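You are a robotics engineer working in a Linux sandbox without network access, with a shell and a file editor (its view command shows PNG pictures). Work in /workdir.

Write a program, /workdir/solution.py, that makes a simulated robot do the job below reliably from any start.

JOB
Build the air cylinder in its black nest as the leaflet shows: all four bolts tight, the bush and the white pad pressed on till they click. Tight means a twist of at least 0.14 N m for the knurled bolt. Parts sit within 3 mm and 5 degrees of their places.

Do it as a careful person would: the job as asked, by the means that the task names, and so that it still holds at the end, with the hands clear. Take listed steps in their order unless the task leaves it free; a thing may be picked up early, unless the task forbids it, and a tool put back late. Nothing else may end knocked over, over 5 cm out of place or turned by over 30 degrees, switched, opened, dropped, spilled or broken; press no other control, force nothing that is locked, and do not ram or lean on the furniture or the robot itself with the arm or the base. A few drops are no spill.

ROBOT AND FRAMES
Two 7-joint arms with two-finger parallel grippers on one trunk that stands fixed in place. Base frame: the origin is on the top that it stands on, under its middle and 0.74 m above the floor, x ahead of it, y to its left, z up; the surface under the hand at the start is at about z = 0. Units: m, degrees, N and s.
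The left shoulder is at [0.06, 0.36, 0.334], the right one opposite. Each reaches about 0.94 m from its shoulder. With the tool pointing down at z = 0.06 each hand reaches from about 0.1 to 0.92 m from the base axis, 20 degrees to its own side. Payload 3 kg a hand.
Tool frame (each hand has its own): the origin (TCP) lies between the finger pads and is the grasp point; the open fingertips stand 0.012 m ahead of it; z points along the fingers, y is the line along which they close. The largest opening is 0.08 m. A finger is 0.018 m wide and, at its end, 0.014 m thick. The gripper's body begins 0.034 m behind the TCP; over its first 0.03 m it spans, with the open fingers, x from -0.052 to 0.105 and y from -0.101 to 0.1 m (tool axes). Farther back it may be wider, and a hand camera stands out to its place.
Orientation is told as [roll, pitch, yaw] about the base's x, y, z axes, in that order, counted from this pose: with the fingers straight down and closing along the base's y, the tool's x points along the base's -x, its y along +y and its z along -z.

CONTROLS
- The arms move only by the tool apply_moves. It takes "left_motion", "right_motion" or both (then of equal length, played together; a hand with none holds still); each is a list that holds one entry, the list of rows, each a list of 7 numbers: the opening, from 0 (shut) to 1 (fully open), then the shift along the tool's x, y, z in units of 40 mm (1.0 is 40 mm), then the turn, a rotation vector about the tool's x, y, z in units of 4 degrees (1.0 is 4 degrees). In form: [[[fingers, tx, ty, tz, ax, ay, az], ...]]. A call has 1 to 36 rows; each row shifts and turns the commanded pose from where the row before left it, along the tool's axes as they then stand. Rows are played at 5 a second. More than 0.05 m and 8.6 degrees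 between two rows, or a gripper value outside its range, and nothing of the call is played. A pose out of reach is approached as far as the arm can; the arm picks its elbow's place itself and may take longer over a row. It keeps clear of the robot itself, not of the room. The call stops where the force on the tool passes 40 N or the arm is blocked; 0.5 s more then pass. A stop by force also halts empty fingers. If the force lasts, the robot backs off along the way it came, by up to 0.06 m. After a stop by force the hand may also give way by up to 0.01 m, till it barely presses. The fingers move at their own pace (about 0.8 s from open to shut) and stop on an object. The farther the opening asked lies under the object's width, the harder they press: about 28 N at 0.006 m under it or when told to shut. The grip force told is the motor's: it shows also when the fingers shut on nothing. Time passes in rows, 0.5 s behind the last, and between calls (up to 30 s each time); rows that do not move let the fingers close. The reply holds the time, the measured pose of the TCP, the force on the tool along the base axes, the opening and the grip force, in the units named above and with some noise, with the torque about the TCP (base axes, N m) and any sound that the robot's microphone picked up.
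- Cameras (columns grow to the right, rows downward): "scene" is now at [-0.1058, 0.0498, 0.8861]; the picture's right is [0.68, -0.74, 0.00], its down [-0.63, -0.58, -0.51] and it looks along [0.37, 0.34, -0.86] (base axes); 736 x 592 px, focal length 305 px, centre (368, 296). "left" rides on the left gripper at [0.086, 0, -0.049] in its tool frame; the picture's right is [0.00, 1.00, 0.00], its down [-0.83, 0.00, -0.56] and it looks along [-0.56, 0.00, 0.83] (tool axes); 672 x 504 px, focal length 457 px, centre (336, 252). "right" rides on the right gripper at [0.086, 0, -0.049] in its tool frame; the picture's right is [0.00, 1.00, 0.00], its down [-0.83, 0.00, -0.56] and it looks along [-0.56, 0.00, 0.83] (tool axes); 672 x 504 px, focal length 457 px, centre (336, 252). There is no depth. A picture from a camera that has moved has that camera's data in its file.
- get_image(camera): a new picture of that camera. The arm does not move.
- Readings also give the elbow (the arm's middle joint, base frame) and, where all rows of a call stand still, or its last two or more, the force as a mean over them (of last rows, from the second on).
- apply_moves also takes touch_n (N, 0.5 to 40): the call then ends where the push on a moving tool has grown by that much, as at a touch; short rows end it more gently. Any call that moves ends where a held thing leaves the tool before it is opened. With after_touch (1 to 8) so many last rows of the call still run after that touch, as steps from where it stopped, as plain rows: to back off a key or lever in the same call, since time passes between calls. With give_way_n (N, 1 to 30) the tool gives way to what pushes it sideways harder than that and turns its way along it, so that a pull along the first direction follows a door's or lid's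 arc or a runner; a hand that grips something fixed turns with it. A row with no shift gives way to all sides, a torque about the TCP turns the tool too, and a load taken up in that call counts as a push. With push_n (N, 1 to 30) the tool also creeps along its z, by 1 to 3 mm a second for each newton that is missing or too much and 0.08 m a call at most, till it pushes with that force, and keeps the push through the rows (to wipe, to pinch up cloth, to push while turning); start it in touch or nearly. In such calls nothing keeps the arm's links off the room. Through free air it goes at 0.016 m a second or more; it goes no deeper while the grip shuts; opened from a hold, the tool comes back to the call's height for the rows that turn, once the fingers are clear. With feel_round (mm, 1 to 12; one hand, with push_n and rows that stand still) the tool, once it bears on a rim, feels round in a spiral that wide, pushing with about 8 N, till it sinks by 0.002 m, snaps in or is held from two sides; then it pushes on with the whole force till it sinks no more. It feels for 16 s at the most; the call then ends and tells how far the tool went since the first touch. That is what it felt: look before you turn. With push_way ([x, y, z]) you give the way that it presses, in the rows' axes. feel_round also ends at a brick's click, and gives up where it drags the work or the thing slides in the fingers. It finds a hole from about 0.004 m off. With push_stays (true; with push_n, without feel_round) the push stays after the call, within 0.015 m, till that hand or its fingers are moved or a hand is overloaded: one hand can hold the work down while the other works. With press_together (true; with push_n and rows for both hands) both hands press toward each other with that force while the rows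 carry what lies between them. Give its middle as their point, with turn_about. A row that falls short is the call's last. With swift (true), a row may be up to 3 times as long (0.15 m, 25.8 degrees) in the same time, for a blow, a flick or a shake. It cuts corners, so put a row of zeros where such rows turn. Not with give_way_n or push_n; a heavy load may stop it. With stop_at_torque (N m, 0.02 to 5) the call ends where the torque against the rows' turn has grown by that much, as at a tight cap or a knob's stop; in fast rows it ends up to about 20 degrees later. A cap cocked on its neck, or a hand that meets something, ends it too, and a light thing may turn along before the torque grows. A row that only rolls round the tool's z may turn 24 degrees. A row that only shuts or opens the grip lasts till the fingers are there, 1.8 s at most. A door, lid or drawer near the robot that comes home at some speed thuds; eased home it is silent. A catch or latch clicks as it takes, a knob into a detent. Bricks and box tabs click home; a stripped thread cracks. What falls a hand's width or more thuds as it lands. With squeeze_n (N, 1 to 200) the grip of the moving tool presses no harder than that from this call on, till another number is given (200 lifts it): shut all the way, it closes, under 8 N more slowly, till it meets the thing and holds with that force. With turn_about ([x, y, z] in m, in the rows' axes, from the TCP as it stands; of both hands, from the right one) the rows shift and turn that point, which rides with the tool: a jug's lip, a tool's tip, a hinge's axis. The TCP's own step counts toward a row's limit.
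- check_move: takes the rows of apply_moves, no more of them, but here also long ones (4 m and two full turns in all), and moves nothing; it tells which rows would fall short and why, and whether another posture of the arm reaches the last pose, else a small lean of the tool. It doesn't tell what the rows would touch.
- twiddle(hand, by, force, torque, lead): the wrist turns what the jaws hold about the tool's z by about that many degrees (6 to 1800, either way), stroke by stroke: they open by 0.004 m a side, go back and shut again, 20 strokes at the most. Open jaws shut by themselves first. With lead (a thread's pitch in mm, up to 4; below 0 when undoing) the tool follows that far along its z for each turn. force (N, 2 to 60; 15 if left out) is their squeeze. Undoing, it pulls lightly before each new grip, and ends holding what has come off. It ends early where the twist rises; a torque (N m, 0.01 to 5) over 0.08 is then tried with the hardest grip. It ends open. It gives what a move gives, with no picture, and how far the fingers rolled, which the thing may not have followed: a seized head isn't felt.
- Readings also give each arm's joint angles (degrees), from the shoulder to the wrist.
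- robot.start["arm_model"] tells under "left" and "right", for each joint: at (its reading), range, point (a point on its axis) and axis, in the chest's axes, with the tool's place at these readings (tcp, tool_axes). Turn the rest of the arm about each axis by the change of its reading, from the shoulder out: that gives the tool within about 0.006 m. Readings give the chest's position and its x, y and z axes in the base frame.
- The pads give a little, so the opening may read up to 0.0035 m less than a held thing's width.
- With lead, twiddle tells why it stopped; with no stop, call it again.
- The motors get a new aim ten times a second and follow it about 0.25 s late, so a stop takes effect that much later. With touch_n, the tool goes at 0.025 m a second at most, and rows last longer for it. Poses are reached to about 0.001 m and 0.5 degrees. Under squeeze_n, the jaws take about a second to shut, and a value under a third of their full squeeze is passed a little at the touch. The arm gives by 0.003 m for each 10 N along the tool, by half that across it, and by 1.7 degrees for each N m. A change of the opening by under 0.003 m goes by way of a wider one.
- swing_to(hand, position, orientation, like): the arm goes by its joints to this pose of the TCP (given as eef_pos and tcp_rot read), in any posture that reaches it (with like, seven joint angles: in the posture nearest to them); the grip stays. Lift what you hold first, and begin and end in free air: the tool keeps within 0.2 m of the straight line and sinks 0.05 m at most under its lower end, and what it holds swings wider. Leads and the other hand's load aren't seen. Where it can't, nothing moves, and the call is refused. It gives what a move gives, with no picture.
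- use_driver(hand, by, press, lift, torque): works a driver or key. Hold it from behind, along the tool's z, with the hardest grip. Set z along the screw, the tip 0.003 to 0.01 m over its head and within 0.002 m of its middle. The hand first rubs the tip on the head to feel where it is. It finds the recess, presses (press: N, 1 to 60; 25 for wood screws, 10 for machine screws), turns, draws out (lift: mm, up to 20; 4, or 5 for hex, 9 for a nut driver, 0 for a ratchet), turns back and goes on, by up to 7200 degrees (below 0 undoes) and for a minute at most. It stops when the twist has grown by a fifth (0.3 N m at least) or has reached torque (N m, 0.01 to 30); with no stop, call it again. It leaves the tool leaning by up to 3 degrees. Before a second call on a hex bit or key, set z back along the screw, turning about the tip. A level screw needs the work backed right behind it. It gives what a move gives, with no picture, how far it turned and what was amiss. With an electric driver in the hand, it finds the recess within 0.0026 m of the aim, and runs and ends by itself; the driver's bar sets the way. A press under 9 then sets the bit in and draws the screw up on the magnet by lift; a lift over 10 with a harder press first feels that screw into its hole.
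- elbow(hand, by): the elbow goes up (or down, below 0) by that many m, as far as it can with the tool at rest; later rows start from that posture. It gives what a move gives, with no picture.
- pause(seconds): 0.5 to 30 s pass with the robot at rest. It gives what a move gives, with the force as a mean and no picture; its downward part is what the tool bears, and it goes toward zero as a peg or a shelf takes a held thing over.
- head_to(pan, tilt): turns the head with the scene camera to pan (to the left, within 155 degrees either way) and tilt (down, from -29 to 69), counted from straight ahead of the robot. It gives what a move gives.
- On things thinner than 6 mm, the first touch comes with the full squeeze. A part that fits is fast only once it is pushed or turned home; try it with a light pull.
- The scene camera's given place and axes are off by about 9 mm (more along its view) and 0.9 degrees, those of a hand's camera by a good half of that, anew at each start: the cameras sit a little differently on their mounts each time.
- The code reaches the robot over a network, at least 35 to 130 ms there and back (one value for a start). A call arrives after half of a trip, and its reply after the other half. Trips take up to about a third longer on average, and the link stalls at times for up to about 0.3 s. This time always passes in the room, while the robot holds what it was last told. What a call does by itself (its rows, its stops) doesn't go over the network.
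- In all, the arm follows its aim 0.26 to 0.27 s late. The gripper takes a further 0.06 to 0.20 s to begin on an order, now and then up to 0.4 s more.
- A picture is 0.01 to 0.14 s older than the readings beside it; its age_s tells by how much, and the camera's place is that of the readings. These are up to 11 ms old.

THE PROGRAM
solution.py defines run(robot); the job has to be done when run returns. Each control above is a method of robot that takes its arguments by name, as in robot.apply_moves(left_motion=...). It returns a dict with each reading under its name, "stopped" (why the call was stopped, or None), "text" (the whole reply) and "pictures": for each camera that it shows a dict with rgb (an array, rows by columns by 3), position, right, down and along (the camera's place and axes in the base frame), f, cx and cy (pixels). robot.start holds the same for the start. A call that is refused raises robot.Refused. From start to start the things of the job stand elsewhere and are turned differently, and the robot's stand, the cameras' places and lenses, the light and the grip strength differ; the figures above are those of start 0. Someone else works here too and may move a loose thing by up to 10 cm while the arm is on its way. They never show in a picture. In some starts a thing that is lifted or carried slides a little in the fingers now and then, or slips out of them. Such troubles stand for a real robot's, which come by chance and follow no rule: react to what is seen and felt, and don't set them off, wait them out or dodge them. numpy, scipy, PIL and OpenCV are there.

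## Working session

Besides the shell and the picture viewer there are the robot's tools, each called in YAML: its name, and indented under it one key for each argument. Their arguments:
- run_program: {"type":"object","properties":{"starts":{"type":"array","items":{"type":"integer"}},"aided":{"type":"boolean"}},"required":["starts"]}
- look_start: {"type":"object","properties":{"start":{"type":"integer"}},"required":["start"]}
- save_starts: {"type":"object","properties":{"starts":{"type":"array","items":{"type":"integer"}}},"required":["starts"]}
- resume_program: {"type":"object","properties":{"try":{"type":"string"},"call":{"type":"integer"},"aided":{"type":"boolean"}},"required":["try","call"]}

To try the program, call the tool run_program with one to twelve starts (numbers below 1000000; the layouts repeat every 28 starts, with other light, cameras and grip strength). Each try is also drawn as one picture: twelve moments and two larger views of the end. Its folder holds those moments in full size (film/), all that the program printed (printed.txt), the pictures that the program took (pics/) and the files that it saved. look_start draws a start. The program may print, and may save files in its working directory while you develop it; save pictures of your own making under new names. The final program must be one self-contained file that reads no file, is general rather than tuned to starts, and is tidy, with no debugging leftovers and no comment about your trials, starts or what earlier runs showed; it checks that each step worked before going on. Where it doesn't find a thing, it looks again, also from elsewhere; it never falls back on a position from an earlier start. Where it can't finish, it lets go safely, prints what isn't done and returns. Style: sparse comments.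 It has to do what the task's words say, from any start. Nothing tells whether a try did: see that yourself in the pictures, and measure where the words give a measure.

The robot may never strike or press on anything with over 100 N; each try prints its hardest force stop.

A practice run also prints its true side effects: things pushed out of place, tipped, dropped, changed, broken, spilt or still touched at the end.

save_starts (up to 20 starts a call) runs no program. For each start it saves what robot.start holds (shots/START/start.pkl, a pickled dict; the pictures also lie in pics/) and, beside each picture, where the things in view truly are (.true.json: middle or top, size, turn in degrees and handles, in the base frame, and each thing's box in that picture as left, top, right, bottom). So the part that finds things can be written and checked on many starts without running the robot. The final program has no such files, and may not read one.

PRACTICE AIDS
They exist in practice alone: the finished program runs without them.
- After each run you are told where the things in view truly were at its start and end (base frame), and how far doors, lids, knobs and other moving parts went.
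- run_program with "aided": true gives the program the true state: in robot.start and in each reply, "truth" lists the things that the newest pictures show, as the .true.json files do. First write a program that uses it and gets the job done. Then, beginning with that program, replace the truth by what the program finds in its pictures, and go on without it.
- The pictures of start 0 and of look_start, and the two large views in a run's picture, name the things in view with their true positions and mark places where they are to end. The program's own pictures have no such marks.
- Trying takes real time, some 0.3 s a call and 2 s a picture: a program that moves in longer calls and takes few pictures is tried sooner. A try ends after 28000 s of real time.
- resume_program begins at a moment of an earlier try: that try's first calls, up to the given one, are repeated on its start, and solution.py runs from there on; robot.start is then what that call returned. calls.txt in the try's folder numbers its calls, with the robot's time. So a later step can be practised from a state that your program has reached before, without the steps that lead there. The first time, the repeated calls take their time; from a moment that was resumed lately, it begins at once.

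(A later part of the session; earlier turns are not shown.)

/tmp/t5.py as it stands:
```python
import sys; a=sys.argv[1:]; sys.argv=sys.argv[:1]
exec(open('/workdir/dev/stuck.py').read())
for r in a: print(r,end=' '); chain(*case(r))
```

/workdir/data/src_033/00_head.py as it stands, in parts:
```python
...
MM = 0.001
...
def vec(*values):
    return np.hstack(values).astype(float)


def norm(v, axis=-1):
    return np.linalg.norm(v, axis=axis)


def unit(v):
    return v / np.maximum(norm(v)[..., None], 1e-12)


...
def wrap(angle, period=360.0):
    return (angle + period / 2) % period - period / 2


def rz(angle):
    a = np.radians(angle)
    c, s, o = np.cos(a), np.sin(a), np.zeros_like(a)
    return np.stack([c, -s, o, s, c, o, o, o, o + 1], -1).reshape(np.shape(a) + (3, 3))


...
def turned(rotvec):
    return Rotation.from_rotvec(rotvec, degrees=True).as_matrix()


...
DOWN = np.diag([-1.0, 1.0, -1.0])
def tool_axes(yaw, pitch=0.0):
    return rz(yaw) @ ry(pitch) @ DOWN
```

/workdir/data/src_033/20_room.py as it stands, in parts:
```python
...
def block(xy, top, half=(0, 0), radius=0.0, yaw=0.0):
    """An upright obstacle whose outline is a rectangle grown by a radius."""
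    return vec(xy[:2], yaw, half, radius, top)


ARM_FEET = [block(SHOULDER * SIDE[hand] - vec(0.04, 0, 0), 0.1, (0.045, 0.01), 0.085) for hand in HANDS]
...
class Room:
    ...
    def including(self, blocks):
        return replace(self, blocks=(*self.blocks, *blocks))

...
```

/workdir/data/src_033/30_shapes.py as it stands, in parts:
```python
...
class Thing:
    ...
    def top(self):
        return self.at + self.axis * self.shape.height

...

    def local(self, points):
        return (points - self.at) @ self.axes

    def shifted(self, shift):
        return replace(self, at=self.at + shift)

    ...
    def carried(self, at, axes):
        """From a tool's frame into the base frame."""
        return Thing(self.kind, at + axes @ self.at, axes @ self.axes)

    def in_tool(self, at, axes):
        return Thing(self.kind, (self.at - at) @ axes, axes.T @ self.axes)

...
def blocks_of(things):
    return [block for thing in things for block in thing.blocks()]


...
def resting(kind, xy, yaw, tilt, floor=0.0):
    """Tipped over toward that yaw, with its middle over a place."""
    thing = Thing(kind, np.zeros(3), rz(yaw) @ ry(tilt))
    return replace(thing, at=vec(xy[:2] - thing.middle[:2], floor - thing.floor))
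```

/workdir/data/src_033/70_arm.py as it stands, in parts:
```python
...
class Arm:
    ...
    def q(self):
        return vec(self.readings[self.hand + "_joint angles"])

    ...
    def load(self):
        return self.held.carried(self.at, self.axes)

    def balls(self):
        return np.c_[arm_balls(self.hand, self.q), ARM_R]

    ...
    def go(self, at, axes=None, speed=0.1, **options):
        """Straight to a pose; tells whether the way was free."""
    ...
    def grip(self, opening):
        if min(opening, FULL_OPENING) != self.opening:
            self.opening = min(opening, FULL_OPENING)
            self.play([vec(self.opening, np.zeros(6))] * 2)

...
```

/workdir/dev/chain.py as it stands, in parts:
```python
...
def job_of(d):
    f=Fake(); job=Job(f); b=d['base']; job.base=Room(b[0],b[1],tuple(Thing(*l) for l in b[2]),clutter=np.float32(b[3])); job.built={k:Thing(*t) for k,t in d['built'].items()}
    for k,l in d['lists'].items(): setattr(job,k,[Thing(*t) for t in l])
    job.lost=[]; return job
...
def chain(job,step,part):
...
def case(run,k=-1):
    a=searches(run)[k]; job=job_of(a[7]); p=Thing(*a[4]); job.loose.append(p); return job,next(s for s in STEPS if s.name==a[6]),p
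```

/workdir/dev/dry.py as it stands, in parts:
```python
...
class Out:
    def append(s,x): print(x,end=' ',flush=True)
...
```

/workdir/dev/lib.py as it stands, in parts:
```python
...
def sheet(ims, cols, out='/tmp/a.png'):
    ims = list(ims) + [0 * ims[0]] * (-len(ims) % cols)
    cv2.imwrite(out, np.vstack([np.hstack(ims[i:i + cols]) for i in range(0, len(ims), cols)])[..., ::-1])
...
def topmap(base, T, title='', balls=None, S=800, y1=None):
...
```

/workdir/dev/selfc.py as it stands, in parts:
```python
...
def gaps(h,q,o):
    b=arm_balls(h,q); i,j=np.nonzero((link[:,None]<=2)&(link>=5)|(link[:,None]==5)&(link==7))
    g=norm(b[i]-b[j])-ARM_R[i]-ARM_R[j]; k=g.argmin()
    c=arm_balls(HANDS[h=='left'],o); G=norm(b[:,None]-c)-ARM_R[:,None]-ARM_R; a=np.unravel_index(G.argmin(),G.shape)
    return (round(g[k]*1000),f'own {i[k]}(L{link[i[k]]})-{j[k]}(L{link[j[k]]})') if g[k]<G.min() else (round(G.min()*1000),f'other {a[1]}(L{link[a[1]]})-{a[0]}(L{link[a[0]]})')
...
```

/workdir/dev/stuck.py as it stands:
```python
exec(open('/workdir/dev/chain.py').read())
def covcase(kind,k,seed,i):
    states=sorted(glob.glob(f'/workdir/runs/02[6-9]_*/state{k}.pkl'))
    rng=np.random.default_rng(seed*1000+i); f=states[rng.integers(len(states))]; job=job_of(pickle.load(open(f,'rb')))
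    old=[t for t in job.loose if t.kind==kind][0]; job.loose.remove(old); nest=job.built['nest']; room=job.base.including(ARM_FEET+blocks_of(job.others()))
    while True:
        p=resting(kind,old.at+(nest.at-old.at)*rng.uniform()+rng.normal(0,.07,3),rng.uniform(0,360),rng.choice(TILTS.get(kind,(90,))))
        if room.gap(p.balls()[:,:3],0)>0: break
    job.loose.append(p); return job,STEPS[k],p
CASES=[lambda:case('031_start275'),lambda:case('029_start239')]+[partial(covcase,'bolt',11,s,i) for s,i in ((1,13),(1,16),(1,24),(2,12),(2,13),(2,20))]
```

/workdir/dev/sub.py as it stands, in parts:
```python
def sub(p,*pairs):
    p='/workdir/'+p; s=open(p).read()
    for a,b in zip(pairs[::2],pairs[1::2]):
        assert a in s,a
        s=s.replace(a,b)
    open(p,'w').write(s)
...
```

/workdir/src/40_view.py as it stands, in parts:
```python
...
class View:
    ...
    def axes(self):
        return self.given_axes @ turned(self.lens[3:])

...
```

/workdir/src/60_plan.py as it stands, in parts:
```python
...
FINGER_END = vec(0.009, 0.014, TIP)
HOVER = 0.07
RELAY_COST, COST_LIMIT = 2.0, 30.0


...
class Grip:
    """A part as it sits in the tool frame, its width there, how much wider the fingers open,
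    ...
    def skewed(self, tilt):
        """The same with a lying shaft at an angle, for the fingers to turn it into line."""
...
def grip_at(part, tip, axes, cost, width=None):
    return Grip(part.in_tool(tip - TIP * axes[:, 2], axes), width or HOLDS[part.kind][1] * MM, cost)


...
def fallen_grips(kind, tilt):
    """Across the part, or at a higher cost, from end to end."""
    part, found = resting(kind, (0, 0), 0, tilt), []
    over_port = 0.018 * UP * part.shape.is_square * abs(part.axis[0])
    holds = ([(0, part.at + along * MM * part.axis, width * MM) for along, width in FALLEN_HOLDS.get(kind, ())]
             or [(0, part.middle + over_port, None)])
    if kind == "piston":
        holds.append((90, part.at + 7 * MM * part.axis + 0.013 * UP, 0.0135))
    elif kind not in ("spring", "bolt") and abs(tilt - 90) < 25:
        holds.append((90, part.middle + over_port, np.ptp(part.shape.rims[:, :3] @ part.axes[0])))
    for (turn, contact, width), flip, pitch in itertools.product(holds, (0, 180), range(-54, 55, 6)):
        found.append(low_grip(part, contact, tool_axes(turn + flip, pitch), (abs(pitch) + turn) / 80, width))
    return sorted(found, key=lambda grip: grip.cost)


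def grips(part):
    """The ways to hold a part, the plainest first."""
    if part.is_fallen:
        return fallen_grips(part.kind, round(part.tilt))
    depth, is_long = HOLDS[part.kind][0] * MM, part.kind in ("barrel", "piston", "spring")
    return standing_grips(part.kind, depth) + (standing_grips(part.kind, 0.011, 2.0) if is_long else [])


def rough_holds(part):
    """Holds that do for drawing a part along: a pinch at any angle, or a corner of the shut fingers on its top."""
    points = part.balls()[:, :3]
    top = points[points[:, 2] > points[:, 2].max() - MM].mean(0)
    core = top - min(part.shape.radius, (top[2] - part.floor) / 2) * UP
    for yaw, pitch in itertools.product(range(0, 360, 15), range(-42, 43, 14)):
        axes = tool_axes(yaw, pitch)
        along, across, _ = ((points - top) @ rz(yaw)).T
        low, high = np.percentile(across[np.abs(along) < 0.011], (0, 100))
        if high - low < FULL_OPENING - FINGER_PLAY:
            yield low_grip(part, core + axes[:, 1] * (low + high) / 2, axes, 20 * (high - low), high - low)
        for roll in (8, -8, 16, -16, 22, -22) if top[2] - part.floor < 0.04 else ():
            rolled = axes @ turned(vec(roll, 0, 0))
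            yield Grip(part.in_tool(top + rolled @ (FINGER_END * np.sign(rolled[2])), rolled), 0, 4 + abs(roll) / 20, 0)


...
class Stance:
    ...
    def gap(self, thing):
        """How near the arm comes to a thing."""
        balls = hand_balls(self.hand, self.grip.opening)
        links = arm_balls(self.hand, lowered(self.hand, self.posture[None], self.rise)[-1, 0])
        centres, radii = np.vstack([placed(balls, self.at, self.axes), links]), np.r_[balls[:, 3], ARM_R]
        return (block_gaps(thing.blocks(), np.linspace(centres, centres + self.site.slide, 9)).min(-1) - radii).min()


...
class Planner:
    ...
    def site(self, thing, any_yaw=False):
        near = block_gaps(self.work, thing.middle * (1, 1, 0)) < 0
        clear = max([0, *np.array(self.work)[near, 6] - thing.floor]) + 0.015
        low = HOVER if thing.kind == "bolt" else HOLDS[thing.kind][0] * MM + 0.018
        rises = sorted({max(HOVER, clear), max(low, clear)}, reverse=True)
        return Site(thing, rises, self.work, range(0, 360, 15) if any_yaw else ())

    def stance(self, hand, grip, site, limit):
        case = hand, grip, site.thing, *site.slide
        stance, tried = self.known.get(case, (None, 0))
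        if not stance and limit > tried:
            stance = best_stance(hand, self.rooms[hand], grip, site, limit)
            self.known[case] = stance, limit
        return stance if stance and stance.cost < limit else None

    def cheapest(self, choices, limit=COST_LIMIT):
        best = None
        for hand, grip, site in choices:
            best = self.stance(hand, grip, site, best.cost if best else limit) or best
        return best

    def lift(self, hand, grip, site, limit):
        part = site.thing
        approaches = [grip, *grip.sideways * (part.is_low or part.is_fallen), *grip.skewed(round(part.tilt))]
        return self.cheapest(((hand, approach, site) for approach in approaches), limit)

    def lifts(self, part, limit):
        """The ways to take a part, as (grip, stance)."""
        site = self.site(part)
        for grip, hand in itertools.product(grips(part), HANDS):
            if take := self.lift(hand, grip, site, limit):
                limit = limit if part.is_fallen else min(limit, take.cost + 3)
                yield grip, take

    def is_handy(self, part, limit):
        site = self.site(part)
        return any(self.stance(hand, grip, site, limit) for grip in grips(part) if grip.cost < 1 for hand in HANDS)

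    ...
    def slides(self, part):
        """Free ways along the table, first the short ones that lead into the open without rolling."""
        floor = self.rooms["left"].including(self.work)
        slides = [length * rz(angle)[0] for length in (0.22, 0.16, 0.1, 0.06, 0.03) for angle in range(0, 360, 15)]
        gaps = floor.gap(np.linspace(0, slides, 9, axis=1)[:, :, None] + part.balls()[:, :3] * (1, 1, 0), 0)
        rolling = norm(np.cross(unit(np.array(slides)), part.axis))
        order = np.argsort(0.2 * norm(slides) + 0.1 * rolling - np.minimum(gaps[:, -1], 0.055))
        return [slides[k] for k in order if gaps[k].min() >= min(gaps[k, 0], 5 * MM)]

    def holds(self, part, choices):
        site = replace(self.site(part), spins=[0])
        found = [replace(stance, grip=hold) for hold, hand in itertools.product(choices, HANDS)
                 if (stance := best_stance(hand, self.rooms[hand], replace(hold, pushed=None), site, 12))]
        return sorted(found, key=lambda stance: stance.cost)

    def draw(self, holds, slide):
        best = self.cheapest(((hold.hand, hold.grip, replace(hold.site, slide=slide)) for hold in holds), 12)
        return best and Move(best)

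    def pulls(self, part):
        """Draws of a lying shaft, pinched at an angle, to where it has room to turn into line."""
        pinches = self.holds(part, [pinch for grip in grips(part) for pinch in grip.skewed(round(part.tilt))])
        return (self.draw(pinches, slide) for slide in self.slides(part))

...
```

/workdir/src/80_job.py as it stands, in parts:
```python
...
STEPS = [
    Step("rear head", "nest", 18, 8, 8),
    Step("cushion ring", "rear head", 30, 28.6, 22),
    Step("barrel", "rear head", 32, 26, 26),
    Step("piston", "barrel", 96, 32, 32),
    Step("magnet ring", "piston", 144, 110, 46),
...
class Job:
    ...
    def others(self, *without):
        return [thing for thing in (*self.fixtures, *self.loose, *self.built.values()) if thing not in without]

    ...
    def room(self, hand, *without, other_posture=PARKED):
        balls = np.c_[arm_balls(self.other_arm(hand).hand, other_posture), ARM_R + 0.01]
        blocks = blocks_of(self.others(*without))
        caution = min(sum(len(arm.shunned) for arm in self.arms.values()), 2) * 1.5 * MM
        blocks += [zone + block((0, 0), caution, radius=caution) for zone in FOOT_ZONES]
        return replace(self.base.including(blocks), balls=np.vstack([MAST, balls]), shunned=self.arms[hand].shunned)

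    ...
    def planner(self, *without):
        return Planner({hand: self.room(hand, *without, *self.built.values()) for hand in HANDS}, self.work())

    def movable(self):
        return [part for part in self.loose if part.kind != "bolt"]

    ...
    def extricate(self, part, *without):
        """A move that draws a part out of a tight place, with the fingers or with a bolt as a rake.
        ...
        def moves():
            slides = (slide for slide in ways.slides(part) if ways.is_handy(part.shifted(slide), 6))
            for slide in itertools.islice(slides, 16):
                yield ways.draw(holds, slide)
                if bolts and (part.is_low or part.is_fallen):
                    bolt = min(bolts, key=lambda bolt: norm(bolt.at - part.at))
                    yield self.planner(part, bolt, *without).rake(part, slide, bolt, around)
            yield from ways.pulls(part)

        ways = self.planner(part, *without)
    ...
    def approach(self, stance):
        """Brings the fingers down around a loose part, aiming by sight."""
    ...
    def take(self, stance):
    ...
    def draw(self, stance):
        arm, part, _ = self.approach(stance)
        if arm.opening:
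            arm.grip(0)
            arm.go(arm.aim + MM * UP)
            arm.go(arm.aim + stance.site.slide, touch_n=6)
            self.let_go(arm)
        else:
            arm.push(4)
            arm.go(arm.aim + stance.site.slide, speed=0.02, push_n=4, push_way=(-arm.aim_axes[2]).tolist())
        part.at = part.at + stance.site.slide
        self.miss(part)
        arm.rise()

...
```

```bash
cd /workdir && cat > /tmp/e.py <<'E'
exec(open('/workdir/dev/sub.py').read())
sub('src/60_plan.py','''        approaches = [grip, *grip.sideways * (part.is_low or part.is_fallen), *grip.skewed(round(part.tilt))]
''','''        approaches = [grip, *grip.sideways, *grip.skewed(round(part.tilt))] if part.is_low or part.is_fallen else [grip]
''')
E
python /tmp/e.py; export OMP_NUM_THREADS=1; python /tmp/t5.py 033_start296 > /tmp/o1 2>&1 & python /tmp/t5.py 029_start239; python - <<'E'
import sys
exec(open('/workdir/dev/stuck.py').read())
job,step,p=case('033_start295',0); q=resting('piston',(.376,.6),97,96); p.at,p.axes=q.at,q.axes; chain(job,step,p)
E
wait; cat /tmp/o1
```

```text
029_start239 NONE cpu 34
[fron l 6>6 t0 c3/1] [pist lEA -24>64 t8 c7/2] [pist l 48>48 t0 c2/2] OK cpu 53
033_start296 NONE cpu 30
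```

```bash
cd /workdir && cat > /tmp/t4.py <<'E'
import sys; r=sys.argv[1]; sys.argv=sys.argv[:1]
exec(open('/workdir/dev/stuck.py').read())
job,step,p=case(r); ways=job.planner(p); t0=time.time()
S=ways.slides(p); print(r,'slides',(np.array(S)[:,:2]*1000).round().tolist(),time.time()-t0)
P=ways.holds(p,[pinch for grip in grips(p) for pinch in grip.skewed(round(p.tilt))]); print(len(P),time.time()-t0)
for h in P[:25]:
    e=h.grip.pushed.carried(h.at,h.axes)
    print(h.hand,round(h.cost,1),Rotation.from_matrix(h.axes@DOWN).as_euler('xyz',degrees=True).round(),'turn',round(wrap(e.yaw-p.yaw)),'along',round(1000*p.local(h.at)[2]),'open',round(h.grip.opening*1000), 'leaf',round(1000*replace(ways.rooms['left'],blocks=()).gap(e.balls()[:,:3]*(1,1,0),0)))
E
export OMP_NUM_THREADS=1; python /tmp/t4.py 033_start296 > /tmp/o1 & python /tmp/t4.py 029_start239; wait; cat /tmp/o1; grep -n "PALM\|def hand_balls" -A6 src/10_kin.py | head -60
```

```text
029_start239 slides [[-80.0, -139.0], [15.0, 26.0], [-8.0, -29.0], [-15.0, -26.0], [30.0, 52.0], [-50.0, -87.0], [8.0, 29.0], [26.0, 97.0], [16.0, 58.0], [-41.0, -155.0], [-16.0, -58.0], [-30.0, -52.0], [-26.0, -97.0], [50.0, 87.0], [21.0, 21.0], [41.0, 155.0], [0.0, -30.0], [-21.0, -21.0], [-57.0, -213.0], [-110.0, -191.0], [-0.0, 30.0], [42.0, 42.0], [57.0, 213.0], [26.0, 15.0], [8.0, -29.0]] 0.29603075981140137
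2 2.1472182273864746
right 7.8 [ -0.  -6. 178.] turn -68 along 31 open 80 leaf 12
left 8.5 [ -0.  -6. 178.] turn -68 along 31 open 80 leaf 12
033_start296 slides [[8.0, 29.0], [16.0, 58.0], [0.0, -30.0], [0.0, -60.0], [0.0, -100.0], [15.0, 26.0], [-0.0, 220.0], [8.0, -29.0], [16.0, -58.0], [15.0, -26.0]] 0.28096580505371094
0 2.0733115673065186
28:PALM = MM * np.array(
29-    [[0, y, -66, 32] for y in np.linspace(-72, 72, 7)] + [[0, y, -92, 32] for y in np.linspace(-70, 70, 5)]
30-    + [[0, -60, -125, 30], [-27, 0, -60, 26], [60, 0, -105, 18], [85, 0, -88, 18], [92, 0, -62, 27]])
31-
32-
33-def link_frames(hand, q):
34-    """Origins and axes of links 0 to 6 and of the tool, for one posture or many."""
--
54:    link = np.r_[BALL_LINK, [7] * len(PALM)]
55:    local = np.vstack([BALL_AT, PALM[:, :3]]) * SIDE[hand]
56-    return origins[..., link, :] + np.einsum("...kij,kj->...ki", axes[..., link, :, :], local)
57-
58-
59:ARM_R = np.r_[BALL_R, PALM[:, 3]]
60-
61-
62-@cache
63:def hand_balls(hand, opening):
64-    """A finer cover of the gripper in the tool frame: palm, its lower face, camera and fingers."""
65-    face = [[x, y, -39, 5] for x in np.linspace(-20, 20, 5) for y in np.linspace(-97, 97, 19)]
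66-    face += [[x, y, z, 5] for x, z in ((-34, -39), (-47, -39), (-47, -58)) for y in (-15, 0, 15)]
67-    camera = [[x, y, -42 - 0.67 * (102 - x), 5] for x in (70, 81, 92, 102) for y in (-17, -6, 6, 17)]
68-    fingers = [[x, side * (opening / MM / 2 + y), z, 3]
69-               for side in (1, -1) for x in (-6.5, 0, 6.5)
--
72:    return np.vstack([PALM * vec(SIDE[hand], 1), MM * np.array(face + camera + fingers)])
73-
74-
75-def postures(hand, p, R, step=2.0):
76-    """All postures that put the tool at a pose, sampled over the last joint."""
77-    last = np.arange(Q_MIN[6], Q_MAX[6], step)
78-    t7, branch = np.tile(last * SENSE[hand][6], 2), np.repeat([1, -1], len(last))
--
114:    link = np.r_[BALL_LINK, [7] * len(PALM)]
115-    i, j = np.nonzero((link[:, None] <= 2) & (link >= 5) | (link[:, None] == 5) & (link == 7))
116-    return (norm(balls[..., i, :] - balls[..., j, :]) - ARM_R[i] - ARM_R[j]).min(-1)
117-
118-
```

```bash
cd /workdir && cat > dev/rolled.py <<'E'
exec(open('/workdir/dev/chain.py').read())
STATES=sorted(glob.glob('/workdir/runs/02[6-9]_*/state11.pkl')+glob.glob('/workdir/runs/03[13]_*/state11.pkl'))
def rolled(i):
    rng=np.random.default_rng(7000+i); f=STATES[rng.integers(len(STATES))]; job=job_of(pickle.load(open(f,'rb')))
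    job.loose=[t for t in job.loose if t.kind!='bolt']; nest=job.built['nest']; b=job.fixtures[0].at; room=job.base.including(ARM_FEET+blocks_of(job.others()))
    ok=lambda p: room.gap(p.balls()[:,:3],0)>0
    while True:
        p=resting('bolt',b+(nest.at-b)*rng.uniform()+rng.normal(0,.06,3),rng.uniform(0,360),86.8)
        if ok(p): break
    apex=(p.at-.052*p.axis)*(1,1,0); way=rng.choice([-1,1])
    for _ in range(int(rng.exponential(25))):
        q=p.shifted(-apex).carried(apex,rz(way))
        if not ok(q): break
        p=q
    job.loose.append(p); return job,STEPS[11],p
if __name__=='__main__' and sys.argv[1:2]==['scan']:
    for i in range(*map(int,sys.argv[2:5])):
        job,step,p=rolled(i)
        if not any(job.planner(p,*job.movable()).lifts(p,COST_LIMIT-3)): print(i,end=' ',flush=True)
if __name__=='__main__' and sys.argv[1:2]==['chain']:
    for i in sys.argv[2:]: print(i,end=' '); chain(*rolled(int(i)))
E
export OMP_NUM_THREADS=1; time (python dev/rolled.py scan 0 120 2 > /tmp/o1 & python dev/rolled.py scan 1 120 2; wait); cat /tmp/o1
```

```text
19 39 57 59 61 63 65 67 73 75 103 107 14 16 18 20 40 44 50 80 84 92 110 
real	0m40.350s
user	1m18.683s
sys	0m0.100s
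```

```bash
cd /workdir && export OMP_NUM_THREADS=1; python - <<'E'
import sys
exec(open('/workdir/dev/rolled.py').read())
ims=[]
for i in [14,16,18,19,20,39,40,44,50,57,59,61,63,65,67,73,75,80,84,92,103,107,110]:
    job,step,p=rolled(i); n=job.built['nest'].at; y1=n[1]+.3
    im=topmap(job.base,job.others(),'',balls=[vec(p.top,.008)],S=500,y1=y1)[20:230,20:340]; ims.append(cv2.putText(np.ascontiguousarray(im),str(i),(3,200),0,.6,(0,0,0),2))
sheet(ims,5)
E
time (python dev/rolled.py chain 19 39 57 59 61 63 65 67 73 75 103 107 > /tmp/o1 & python dev/rolled.py chain 14 16 18 20 40 44 50 80 84 92 110; wait); cat /tmp/o1
```

```text
14 NONE cpu 28
16 PINCH [  41. -155.] [bolt l 6>-81 t0 c1/3] OK cpu 31
18 DRAW [-26. -97.] [bolt lA 12>-75 t0 c6/2] OK cpu 33
20 NONE cpu 26
40 NONE cpu 33
44 DRAW [ -80. -139.] [bolt l 24>24 t87 c4/1] [bolt l 24>-63 t0 c1/1] OK cpu 88
50 NONE cpu 28
80 DRAW [-57. 213.] [bolt l 12>-75 t0 c1/3] OK cpu 34
84 NONE cpu 33
92 DRAW [-58.  16.] [bolt r -6>-6 t87 c2/0] [bolt l 42>-45 t0 c1/2] OK cpu 80
110 NONE cpu 30
19 DRAW [-57. 213.] [bolt l 6>-81 t0 c2/1] OK cpu 27
39 NONE cpu 26
57 NONE cpu 33
59 DRAW [ 71. -71.] [bolt r 0>0 t87 c1/0] [bolt l 12>-75 t0 c1/3] OK cpu 70
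61 NONE cpu 25
63 [pad l 0>0 t0 c5/0] DRAW [-71. -71.] [bolt l 6>-81 t0 c5/1] OK cpu 78
65 PULL [-0. 30.] r turn -68 along 30 c7 [bolt r 12>12 t87 c1/1] [bolt l -18>69 t0 c1/1] OK cpu 76
67 NONE cpu 37
73 NONE cpu 24
75 DRAW [ 16. -58.] [bolt l 30>-57 t0 c2/1] OK cpu 25
103 DRAW [   0. -220.] [bolt lA 6>-81 t0 c4/3] OK cpu 31
107 DRAW [-50.  87.] [bolt l -12>-12 t87 c5/4] [bolt l 42>-45 t0 c2/2] OK cpu 70
real	8m43.870s
user	15m50.790s
sys	0m10.100s
```

View /tmp/a.png

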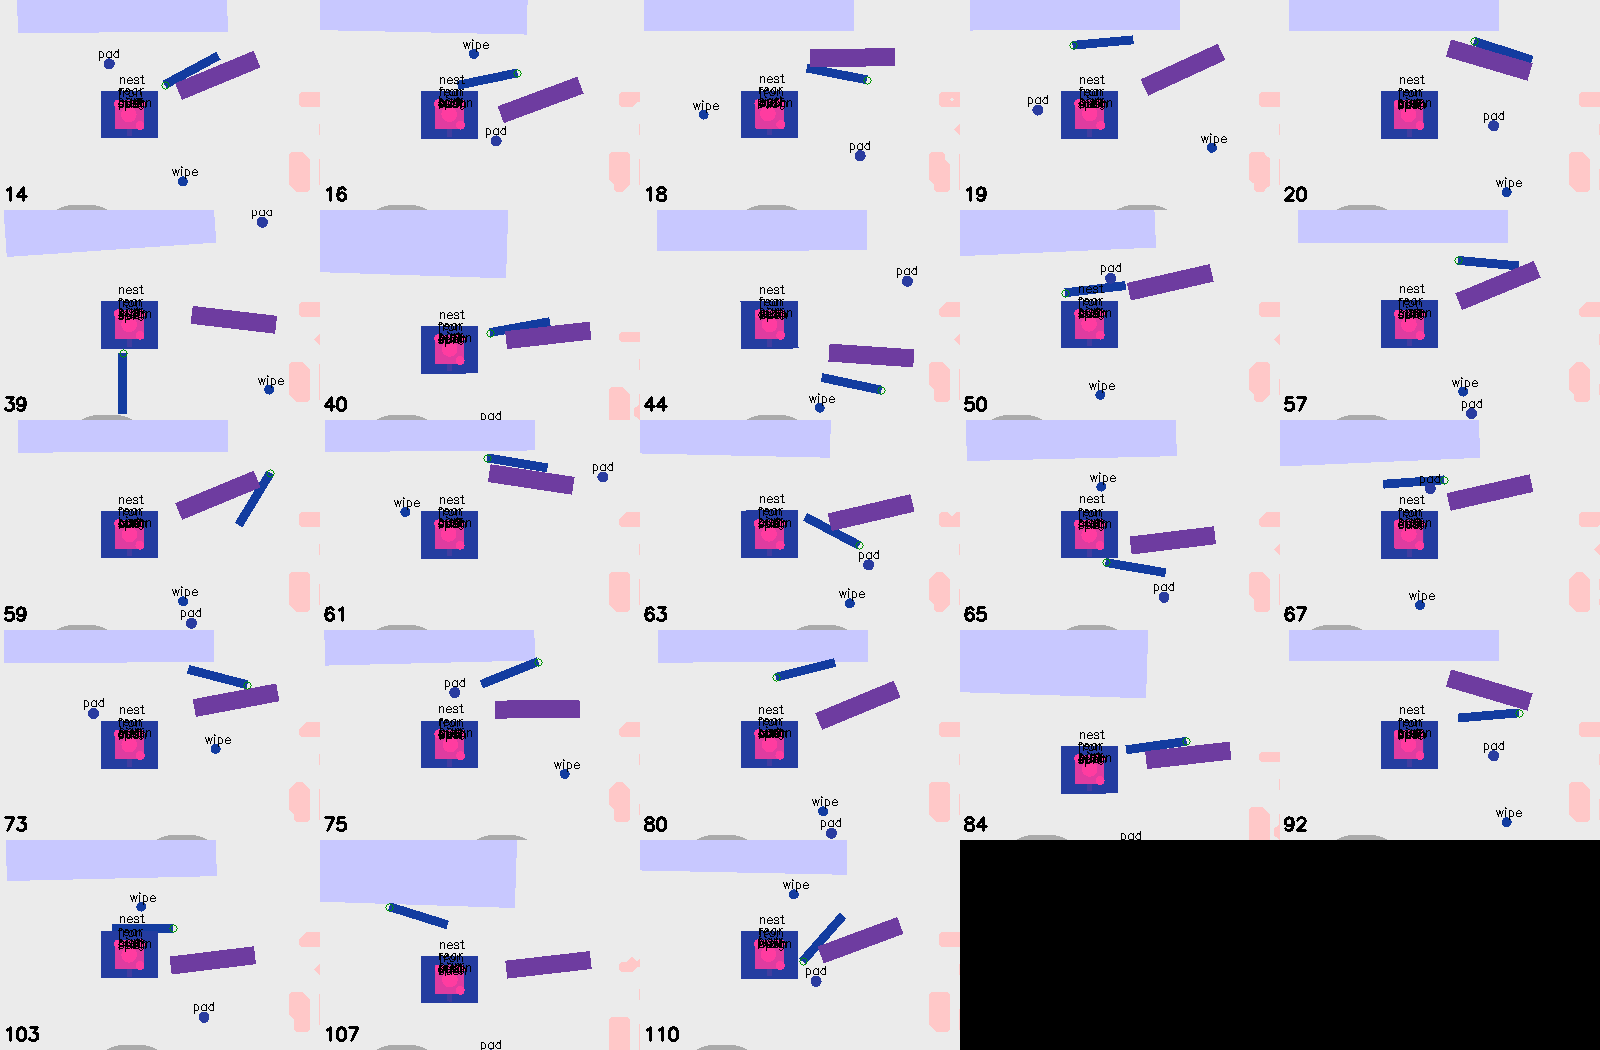

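```bash
cd /workdir && cat > /tmp/e.py <<'E'
exec(open('/workdir/dev/sub.py').read())
sub('src/60_plan.py','''a pinch at any angle, or a corner of the shut fingers on its top."""''','''a pinch at any angle, or the shut fingers' lowest point on its top."""''',
'''        for roll in (8, -8, 16, -16, 22, -22) if top[2] - part.floor < 0.04 else ():
            rolled = axes @ turned(vec(roll, 0, 0))
            yield Grip(part.in_tool(top + rolled @ (FINGER_END * np.sign(rolled[2])), rolled), 0, 4 + abs(roll) / 20, 0)
''','''        for roll in (0, 8, -8, 16, -16, 22, -22) if top[2] - part.floor < 0.04 else ():
            rolled = axes @ turned(vec(roll, 0, 0))
            for aside in [0] if pitch else (0, 6, -6):
                at = top + rolled @ (FINGER_END * np.sign(rolled[2].round(3)) + vec(aside * MM, 0, 0))
                yield Grip(part.in_tool(at, rolled), 0, 4 + abs(roll) / 20 + abs(aside) / 6, 0)
''','''        slides = [length * rz(angle)[0] for length in (0.22, 0.16, 0.1, 0.06, 0.03) for angle in range(0, 360, 15)]
''','''        slides = np.vstack([length * rz(part.yaw + np.arange(0, 360, 15))[..., 0] for length in SLIDE_LENGTHS])
''','unit(np.array(slides))','unit(slides)','>= min(gaps[k, 0], 5 * MM)]','>= min(gaps[k, 0], 5 * MM) - 2 * MM * part.is_fallen]',
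'''HOVER = 0.07
''','''HOVER = 0.07
SLIDE_LENGTHS = (0.22, 0.16, 0.1, 0.06, 0.03)
''','''    def holds(self, part, choices):
''','''    def escapes(self, part):
        """Slides to where a part is handy, then to where it can be taken at all; at last, their beginnings."""
        slides, found = self.slides(part), {}
        for is_good in partial(self.is_handy, limit=6), lambda moved: any(self.lifts(moved, 9)):
            for k, slide in enumerate(slides):
                if k not in found and len(found) < 16 and is_good(part.shifted(slide)):
                    yield found.setdefault(k, slide)
            slides = slides[:16]
        yield from (0.04 * unit(slide) for slide in found.values() if norm(slide) > 0.05)

    def holds(self, part, choices):
''')
sub('src/80_job.py','''            slides = (slide for slide in ways.slides(part) if ways.is_handy(part.shifted(slide), 6))
            for slide in itertools.islice(slides, 16):
''','''            for slide in ways.escapes(part):
''')
E
python /tmp/e.py; dev/mk.sh; cat >> dev/rolled.py <<'E'
def free(job,step,p):
    t0=time.time(); job.loose=[p]
    for _ in range(4):
        m=job.extricate(p)
        if not m: print('NONE',end=' '); break
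        st=m.put or m.take; s=st.site.slide; e=Rotation.from_matrix(st.axes@DOWN).as_euler('xyz',degrees=True).round()[:2]
        print('RAKE' if m.put else 'PULL' if m.take.grip.pushed else 'PINCH' if m.take.grip.opening else 'DRAW',e,'%.0f@%.0f c%.0f'%(norm(s)*1000,wrap(np.degrees(np.arctan2(s[1],s[0]))-p.yaw),st.cost),end=' ')
        if not m.put and m.take.grip.pushed: e=m.take.grip.pushed.carried(m.take.at+s,m.take.axes); p.at,p.axes=e.at,e.axes
        else: p.at=p.at+s
        if any(job.planner(p).lifts(p,20)): print('OK',end=' '); break
    print('cpu %.0f'%(time.time()-t0),flush=True)
if __name__=='__main__' and sys.argv[1:2]==['free']:
    for i in sys.argv[2:]: print(i,end=' '); free(*(case(i) if '_' in i else rolled(int(i))))
E
export OMP_NUM_THREADS=1; time (python dev/rolled.py free 39 57 61 67 73 029_start239 033_start296 > /tmp/o1 & python dev/rolled.py free 14 20 40 50 84 110; wait); cat /tmp/o1
```

```text
14 NONE cpu 31
20 NONE cpu 7
40 DRAW [0. 0.] 160@-135 c8 OK cpu 5
50 DRAW [-22.  28.] 30@0 c6 OK cpu 3
84 DRAW [0. 0.] 160@30 c7 OK cpu 3
110 NONE cpu 17
39 NONE cpu 6
57 DRAW [ 0. 14.] 40@15 c5 DRAW [0. 0.] 40@15 c5 DRAW [-16.  14.] 160@15 c7 OK cpu 90
61 NONE cpu 17
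67 DRAW [-0. 14.] 30@-165 c6 OK cpu 18
73 DRAW [0. 0.] 60@-165 c7 OK cpu 10
029_start239 DRAW [-8.  0.] 160@-180 c8 OK cpu 3
033_start296 DRAW [0. 0.] 220@15 c7 OK cpu 3
real	2m27.257s
user	3m30.354s
sys	0m2.707s
```

```bash
cd /workdir && cat > /tmp/e.py <<'E'
exec(open('/workdir/dev/sub.py').read())
sub('src/60_plan.py','''(abs(pitch) + turn) / 80, width))
''','''(abs(pitch) + turn) / 80, width))
    for roll, flip in itertools.product((10, -10), (0, 180)) if kind == "bolt" else ():
        (_, head, width), axes = holds[0], turned(vec(roll, 0, 0)) @ tool_axes(flip)
        found.append(replace(grip_at(part, head + 2.5 * MM * axes[:, 2], axes, 3, width), play=8 * MM))
''','''    """Across the part, or at a higher cost, from end to end."""''','''    """Across the part; at a higher cost, from end to end, or with the palm aslant to pass over the bolt block."""''',
'''        best = self.cheapest(((hold.hand, hold.grip, replace(hold.site, slide=slide)) for hold in holds), 12)
''','''        best = self.cheapest(((hold.hand, hold.grip, replace(hold.site, slide=slide)) for hold in holds
                              if hold.grip.opening or not hold.site.thing.rolls(slide)), 12)
''')
sub('src/30_shapes.py','''    def local(self, points):
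''','''    def rolls(self, way):
        return self.is_fallen and not self.is_low and abs(np.cross(unit(way), self.axis)[2]) > 0.3

    def local(self, points):
''')
sub('src/80_job.py','''            yield from ways.pulls(part)
''','''            yield from ways.pulls(part)
''','''            arm.go(arm.aim + stance.site.slide, speed=0.02, push_n=4, push_way=(-arm.aim_axes[2]).tolist())
        part.at = part.at + stance.site.slide
''','''            height, count = arm.at[2], int(norm(stance.site.slide) / 0.025) + 1
            for at in np.linspace(arm.aim, arm.aim + stance.site.slide, count + 1)[1:]:
                if arm.at[2] > height - 4 * MM:
                    arm.go(vec(at[:2], arm.aim[2]), speed=0.02, push_n=4, push_way=(-arm.aim_axes[2]).tolist())
        part.at = part.at + (arm.at - start) * (1, 1, 0)
''','''        arm, part, _ = self.approach(stance)
''','''        arm, part, _ = self.approach(stance)
        start = arm.at
''')
sub('dev/rolled.py','''    for _ in range(4):
''','''    if any(job.planner(p).lifts(p,20)): return print('LIFT')
    for _ in range(4):
''')
E
python /tmp/e.py; dev/mk.sh; export OMP_NUM_THREADS=1; time (python dev/rolled.py free 19 59 63 65 75 103 107 > /tmp/o1 & python dev/rolled.py free 16 18 40 44 80 84 92; wait); cat /tmp/o1; cat dev/e11.py; grep -l ">> draw" runs/*/log.txt | tail
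```

```text
16 PINCH [ 0. 14.] 160@0 c3 OK cpu 11
18 DRAW [0. 0.] 100@-15 c6 OK cpu 9
40 NONE cpu 27
44 LIFT
80 DRAW [-22.  28.] 220@0 c8 OK cpu 5
84 DRAW [0. 0.] 100@15 c7 OK cpu 17
92 DRAW [0. 0.] 160@165 c7 OK cpu 7
19 DRAW [-0. 14.] 160@15 c6 OK cpu 8
59 PINCH [-0. 14.] 30@0 c3 OK cpu 9
63 LIFT
65 DRAW [-16. -28.] 100@165 c10 OK cpu 5
75 DRAW [  8. -28.] 60@0 c7 OK cpu 6
103 LIFT
107 DRAW [ -8. -28.] 40@180 c7 PINCH [  0. -14.] 160@30 c5 OK cpu 53
def _layout(job):
    P = {t.kind: t.at[:2] for t in job.others()}
    def d(n):
        K = pickle.load(open(f'/workdir/data/det{n}.pkl', 'rb'))['known']
        return sum(norm(at[:2] - P[k]) for k, at, yaw in K if k in ('piston', 'barrel', 'nest', 'spring'))
    return min(range(28), key=d)
exec(open('/workdir/dev/modes.py').read())
_survey1, _take1, _fasten1 = Job.survey, Job.take, Job.fasten
def _survey2(s):
    _survey1(s); _last['layout'] = n = _layout(s); _last['mode'] = MODES.get(n, {}); _last['dropped'] = set(); LOG('MODE', n, _last['mode'])
_rng = np.random.default_rng(SEED)
def _take2(s, stance):
    _take1(s, stance); arm = s.arms[stance.hand]; kind = arm.held.kind
    step = next(x for x in STEPS if x.name not in s.built); mode = _last['mode'].get(step.name)
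    if not mode or step.kind != kind or step.name in _last['dropped']: return
    _last['dropped'].add(step.name); grip = Grip(arm.held, FULL_OPENING - .012); ways = s.planner(); best = None
    spots = [p for p in s.spots(standing('piston' if kind == 'bolt' else kind, (0, 0))) if p.yaw == 0]; g = s.goal(step); hi = g.thing.at[2] + g.rises[0]
    if mode == 'level': sites = [Site(standing(kind, p.at, y, _rng.uniform(.08, .16)), (.01,), s.work()) for p in spots[:4] for y in (0, 45)]
    if mode == 'tilted': sites = [Site(resting(kind, p.at, y, 75 if kind != 'front head' else 100, .04), (.01,), s.work()) for p in spots[:4] for y in range(0, 360, 30)] + [Site(resting(kind, p.at, y, 60, .05), (.01,), s.work()) for p in spots[:4] for y in range(0, 360, 30)]
    if mode == 'work': sites = [Site(standing(kind, g.thing.at + rz(_rng.uniform(0, 360))[0] * _rng.uniform(.012, .045), g.thing.yaw + 20, hi), (.01,), s.work()) for _ in range(3)]
    if mode == 'mid': sites = [Site(standing(kind, (g.thing.at + s.taken.at) / 2, y, (hi + .07) / 2 + z), (.01,), s.work()) for y in (0, 45) for z in (0.02, .08)]
    for site in sites: best = ways.stance(arm.hand, grip, site, best.cost - .3 if best else 30) or best
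    if not best: LOG('NO DROP STANCE'); return
    s.swing(arm.hand, best.posture); LOG('TEST DROP', mode, _s(arm.load)); s.lost.append(arm.load); arm.held = None; arm.grip(FULL_OPENING); arm.call('pause', seconds=2)
    raise Trouble('test drop ' + step.name)
_do1 = Job.do
def _do2(s, step):
    try: _do1(s, step)
    except Trouble as e:
        LOG('STEP FAILED', step.name, e); print('STEP FAILED', step.name, e)
        for a in s.arms.values(): a.held = None; a.grip(FULL_OPENING)
        s.lost.clear(); s.built[step.name] = s.place_of(step, step.seat)
        if step.kind in ('rear head', 'barrel', 'piston', 'front head'): raise
ATTEMPTS = 6
Job.survey, Job.take, Job.do = _survey2, _take2, _do2
Job.fasten = lambda s, b: _fasten1(s, b) if _last['layout'] in FASTEN else None
runs/024_start166/log.txt
runs/027_start171/log.txt
runs/027_start175/log.txt
runs/027_start187/log.txt
runs/029_start224/log.txt
runs/029_start226/log.txt
runs/029_start230/log.txt
runs/029_start241/log.txt
runs/029_start242/log.txt
runs/033_start299/log.txt
real	1m26.610s
user	2m42.291s
sys	0m1.989s
```

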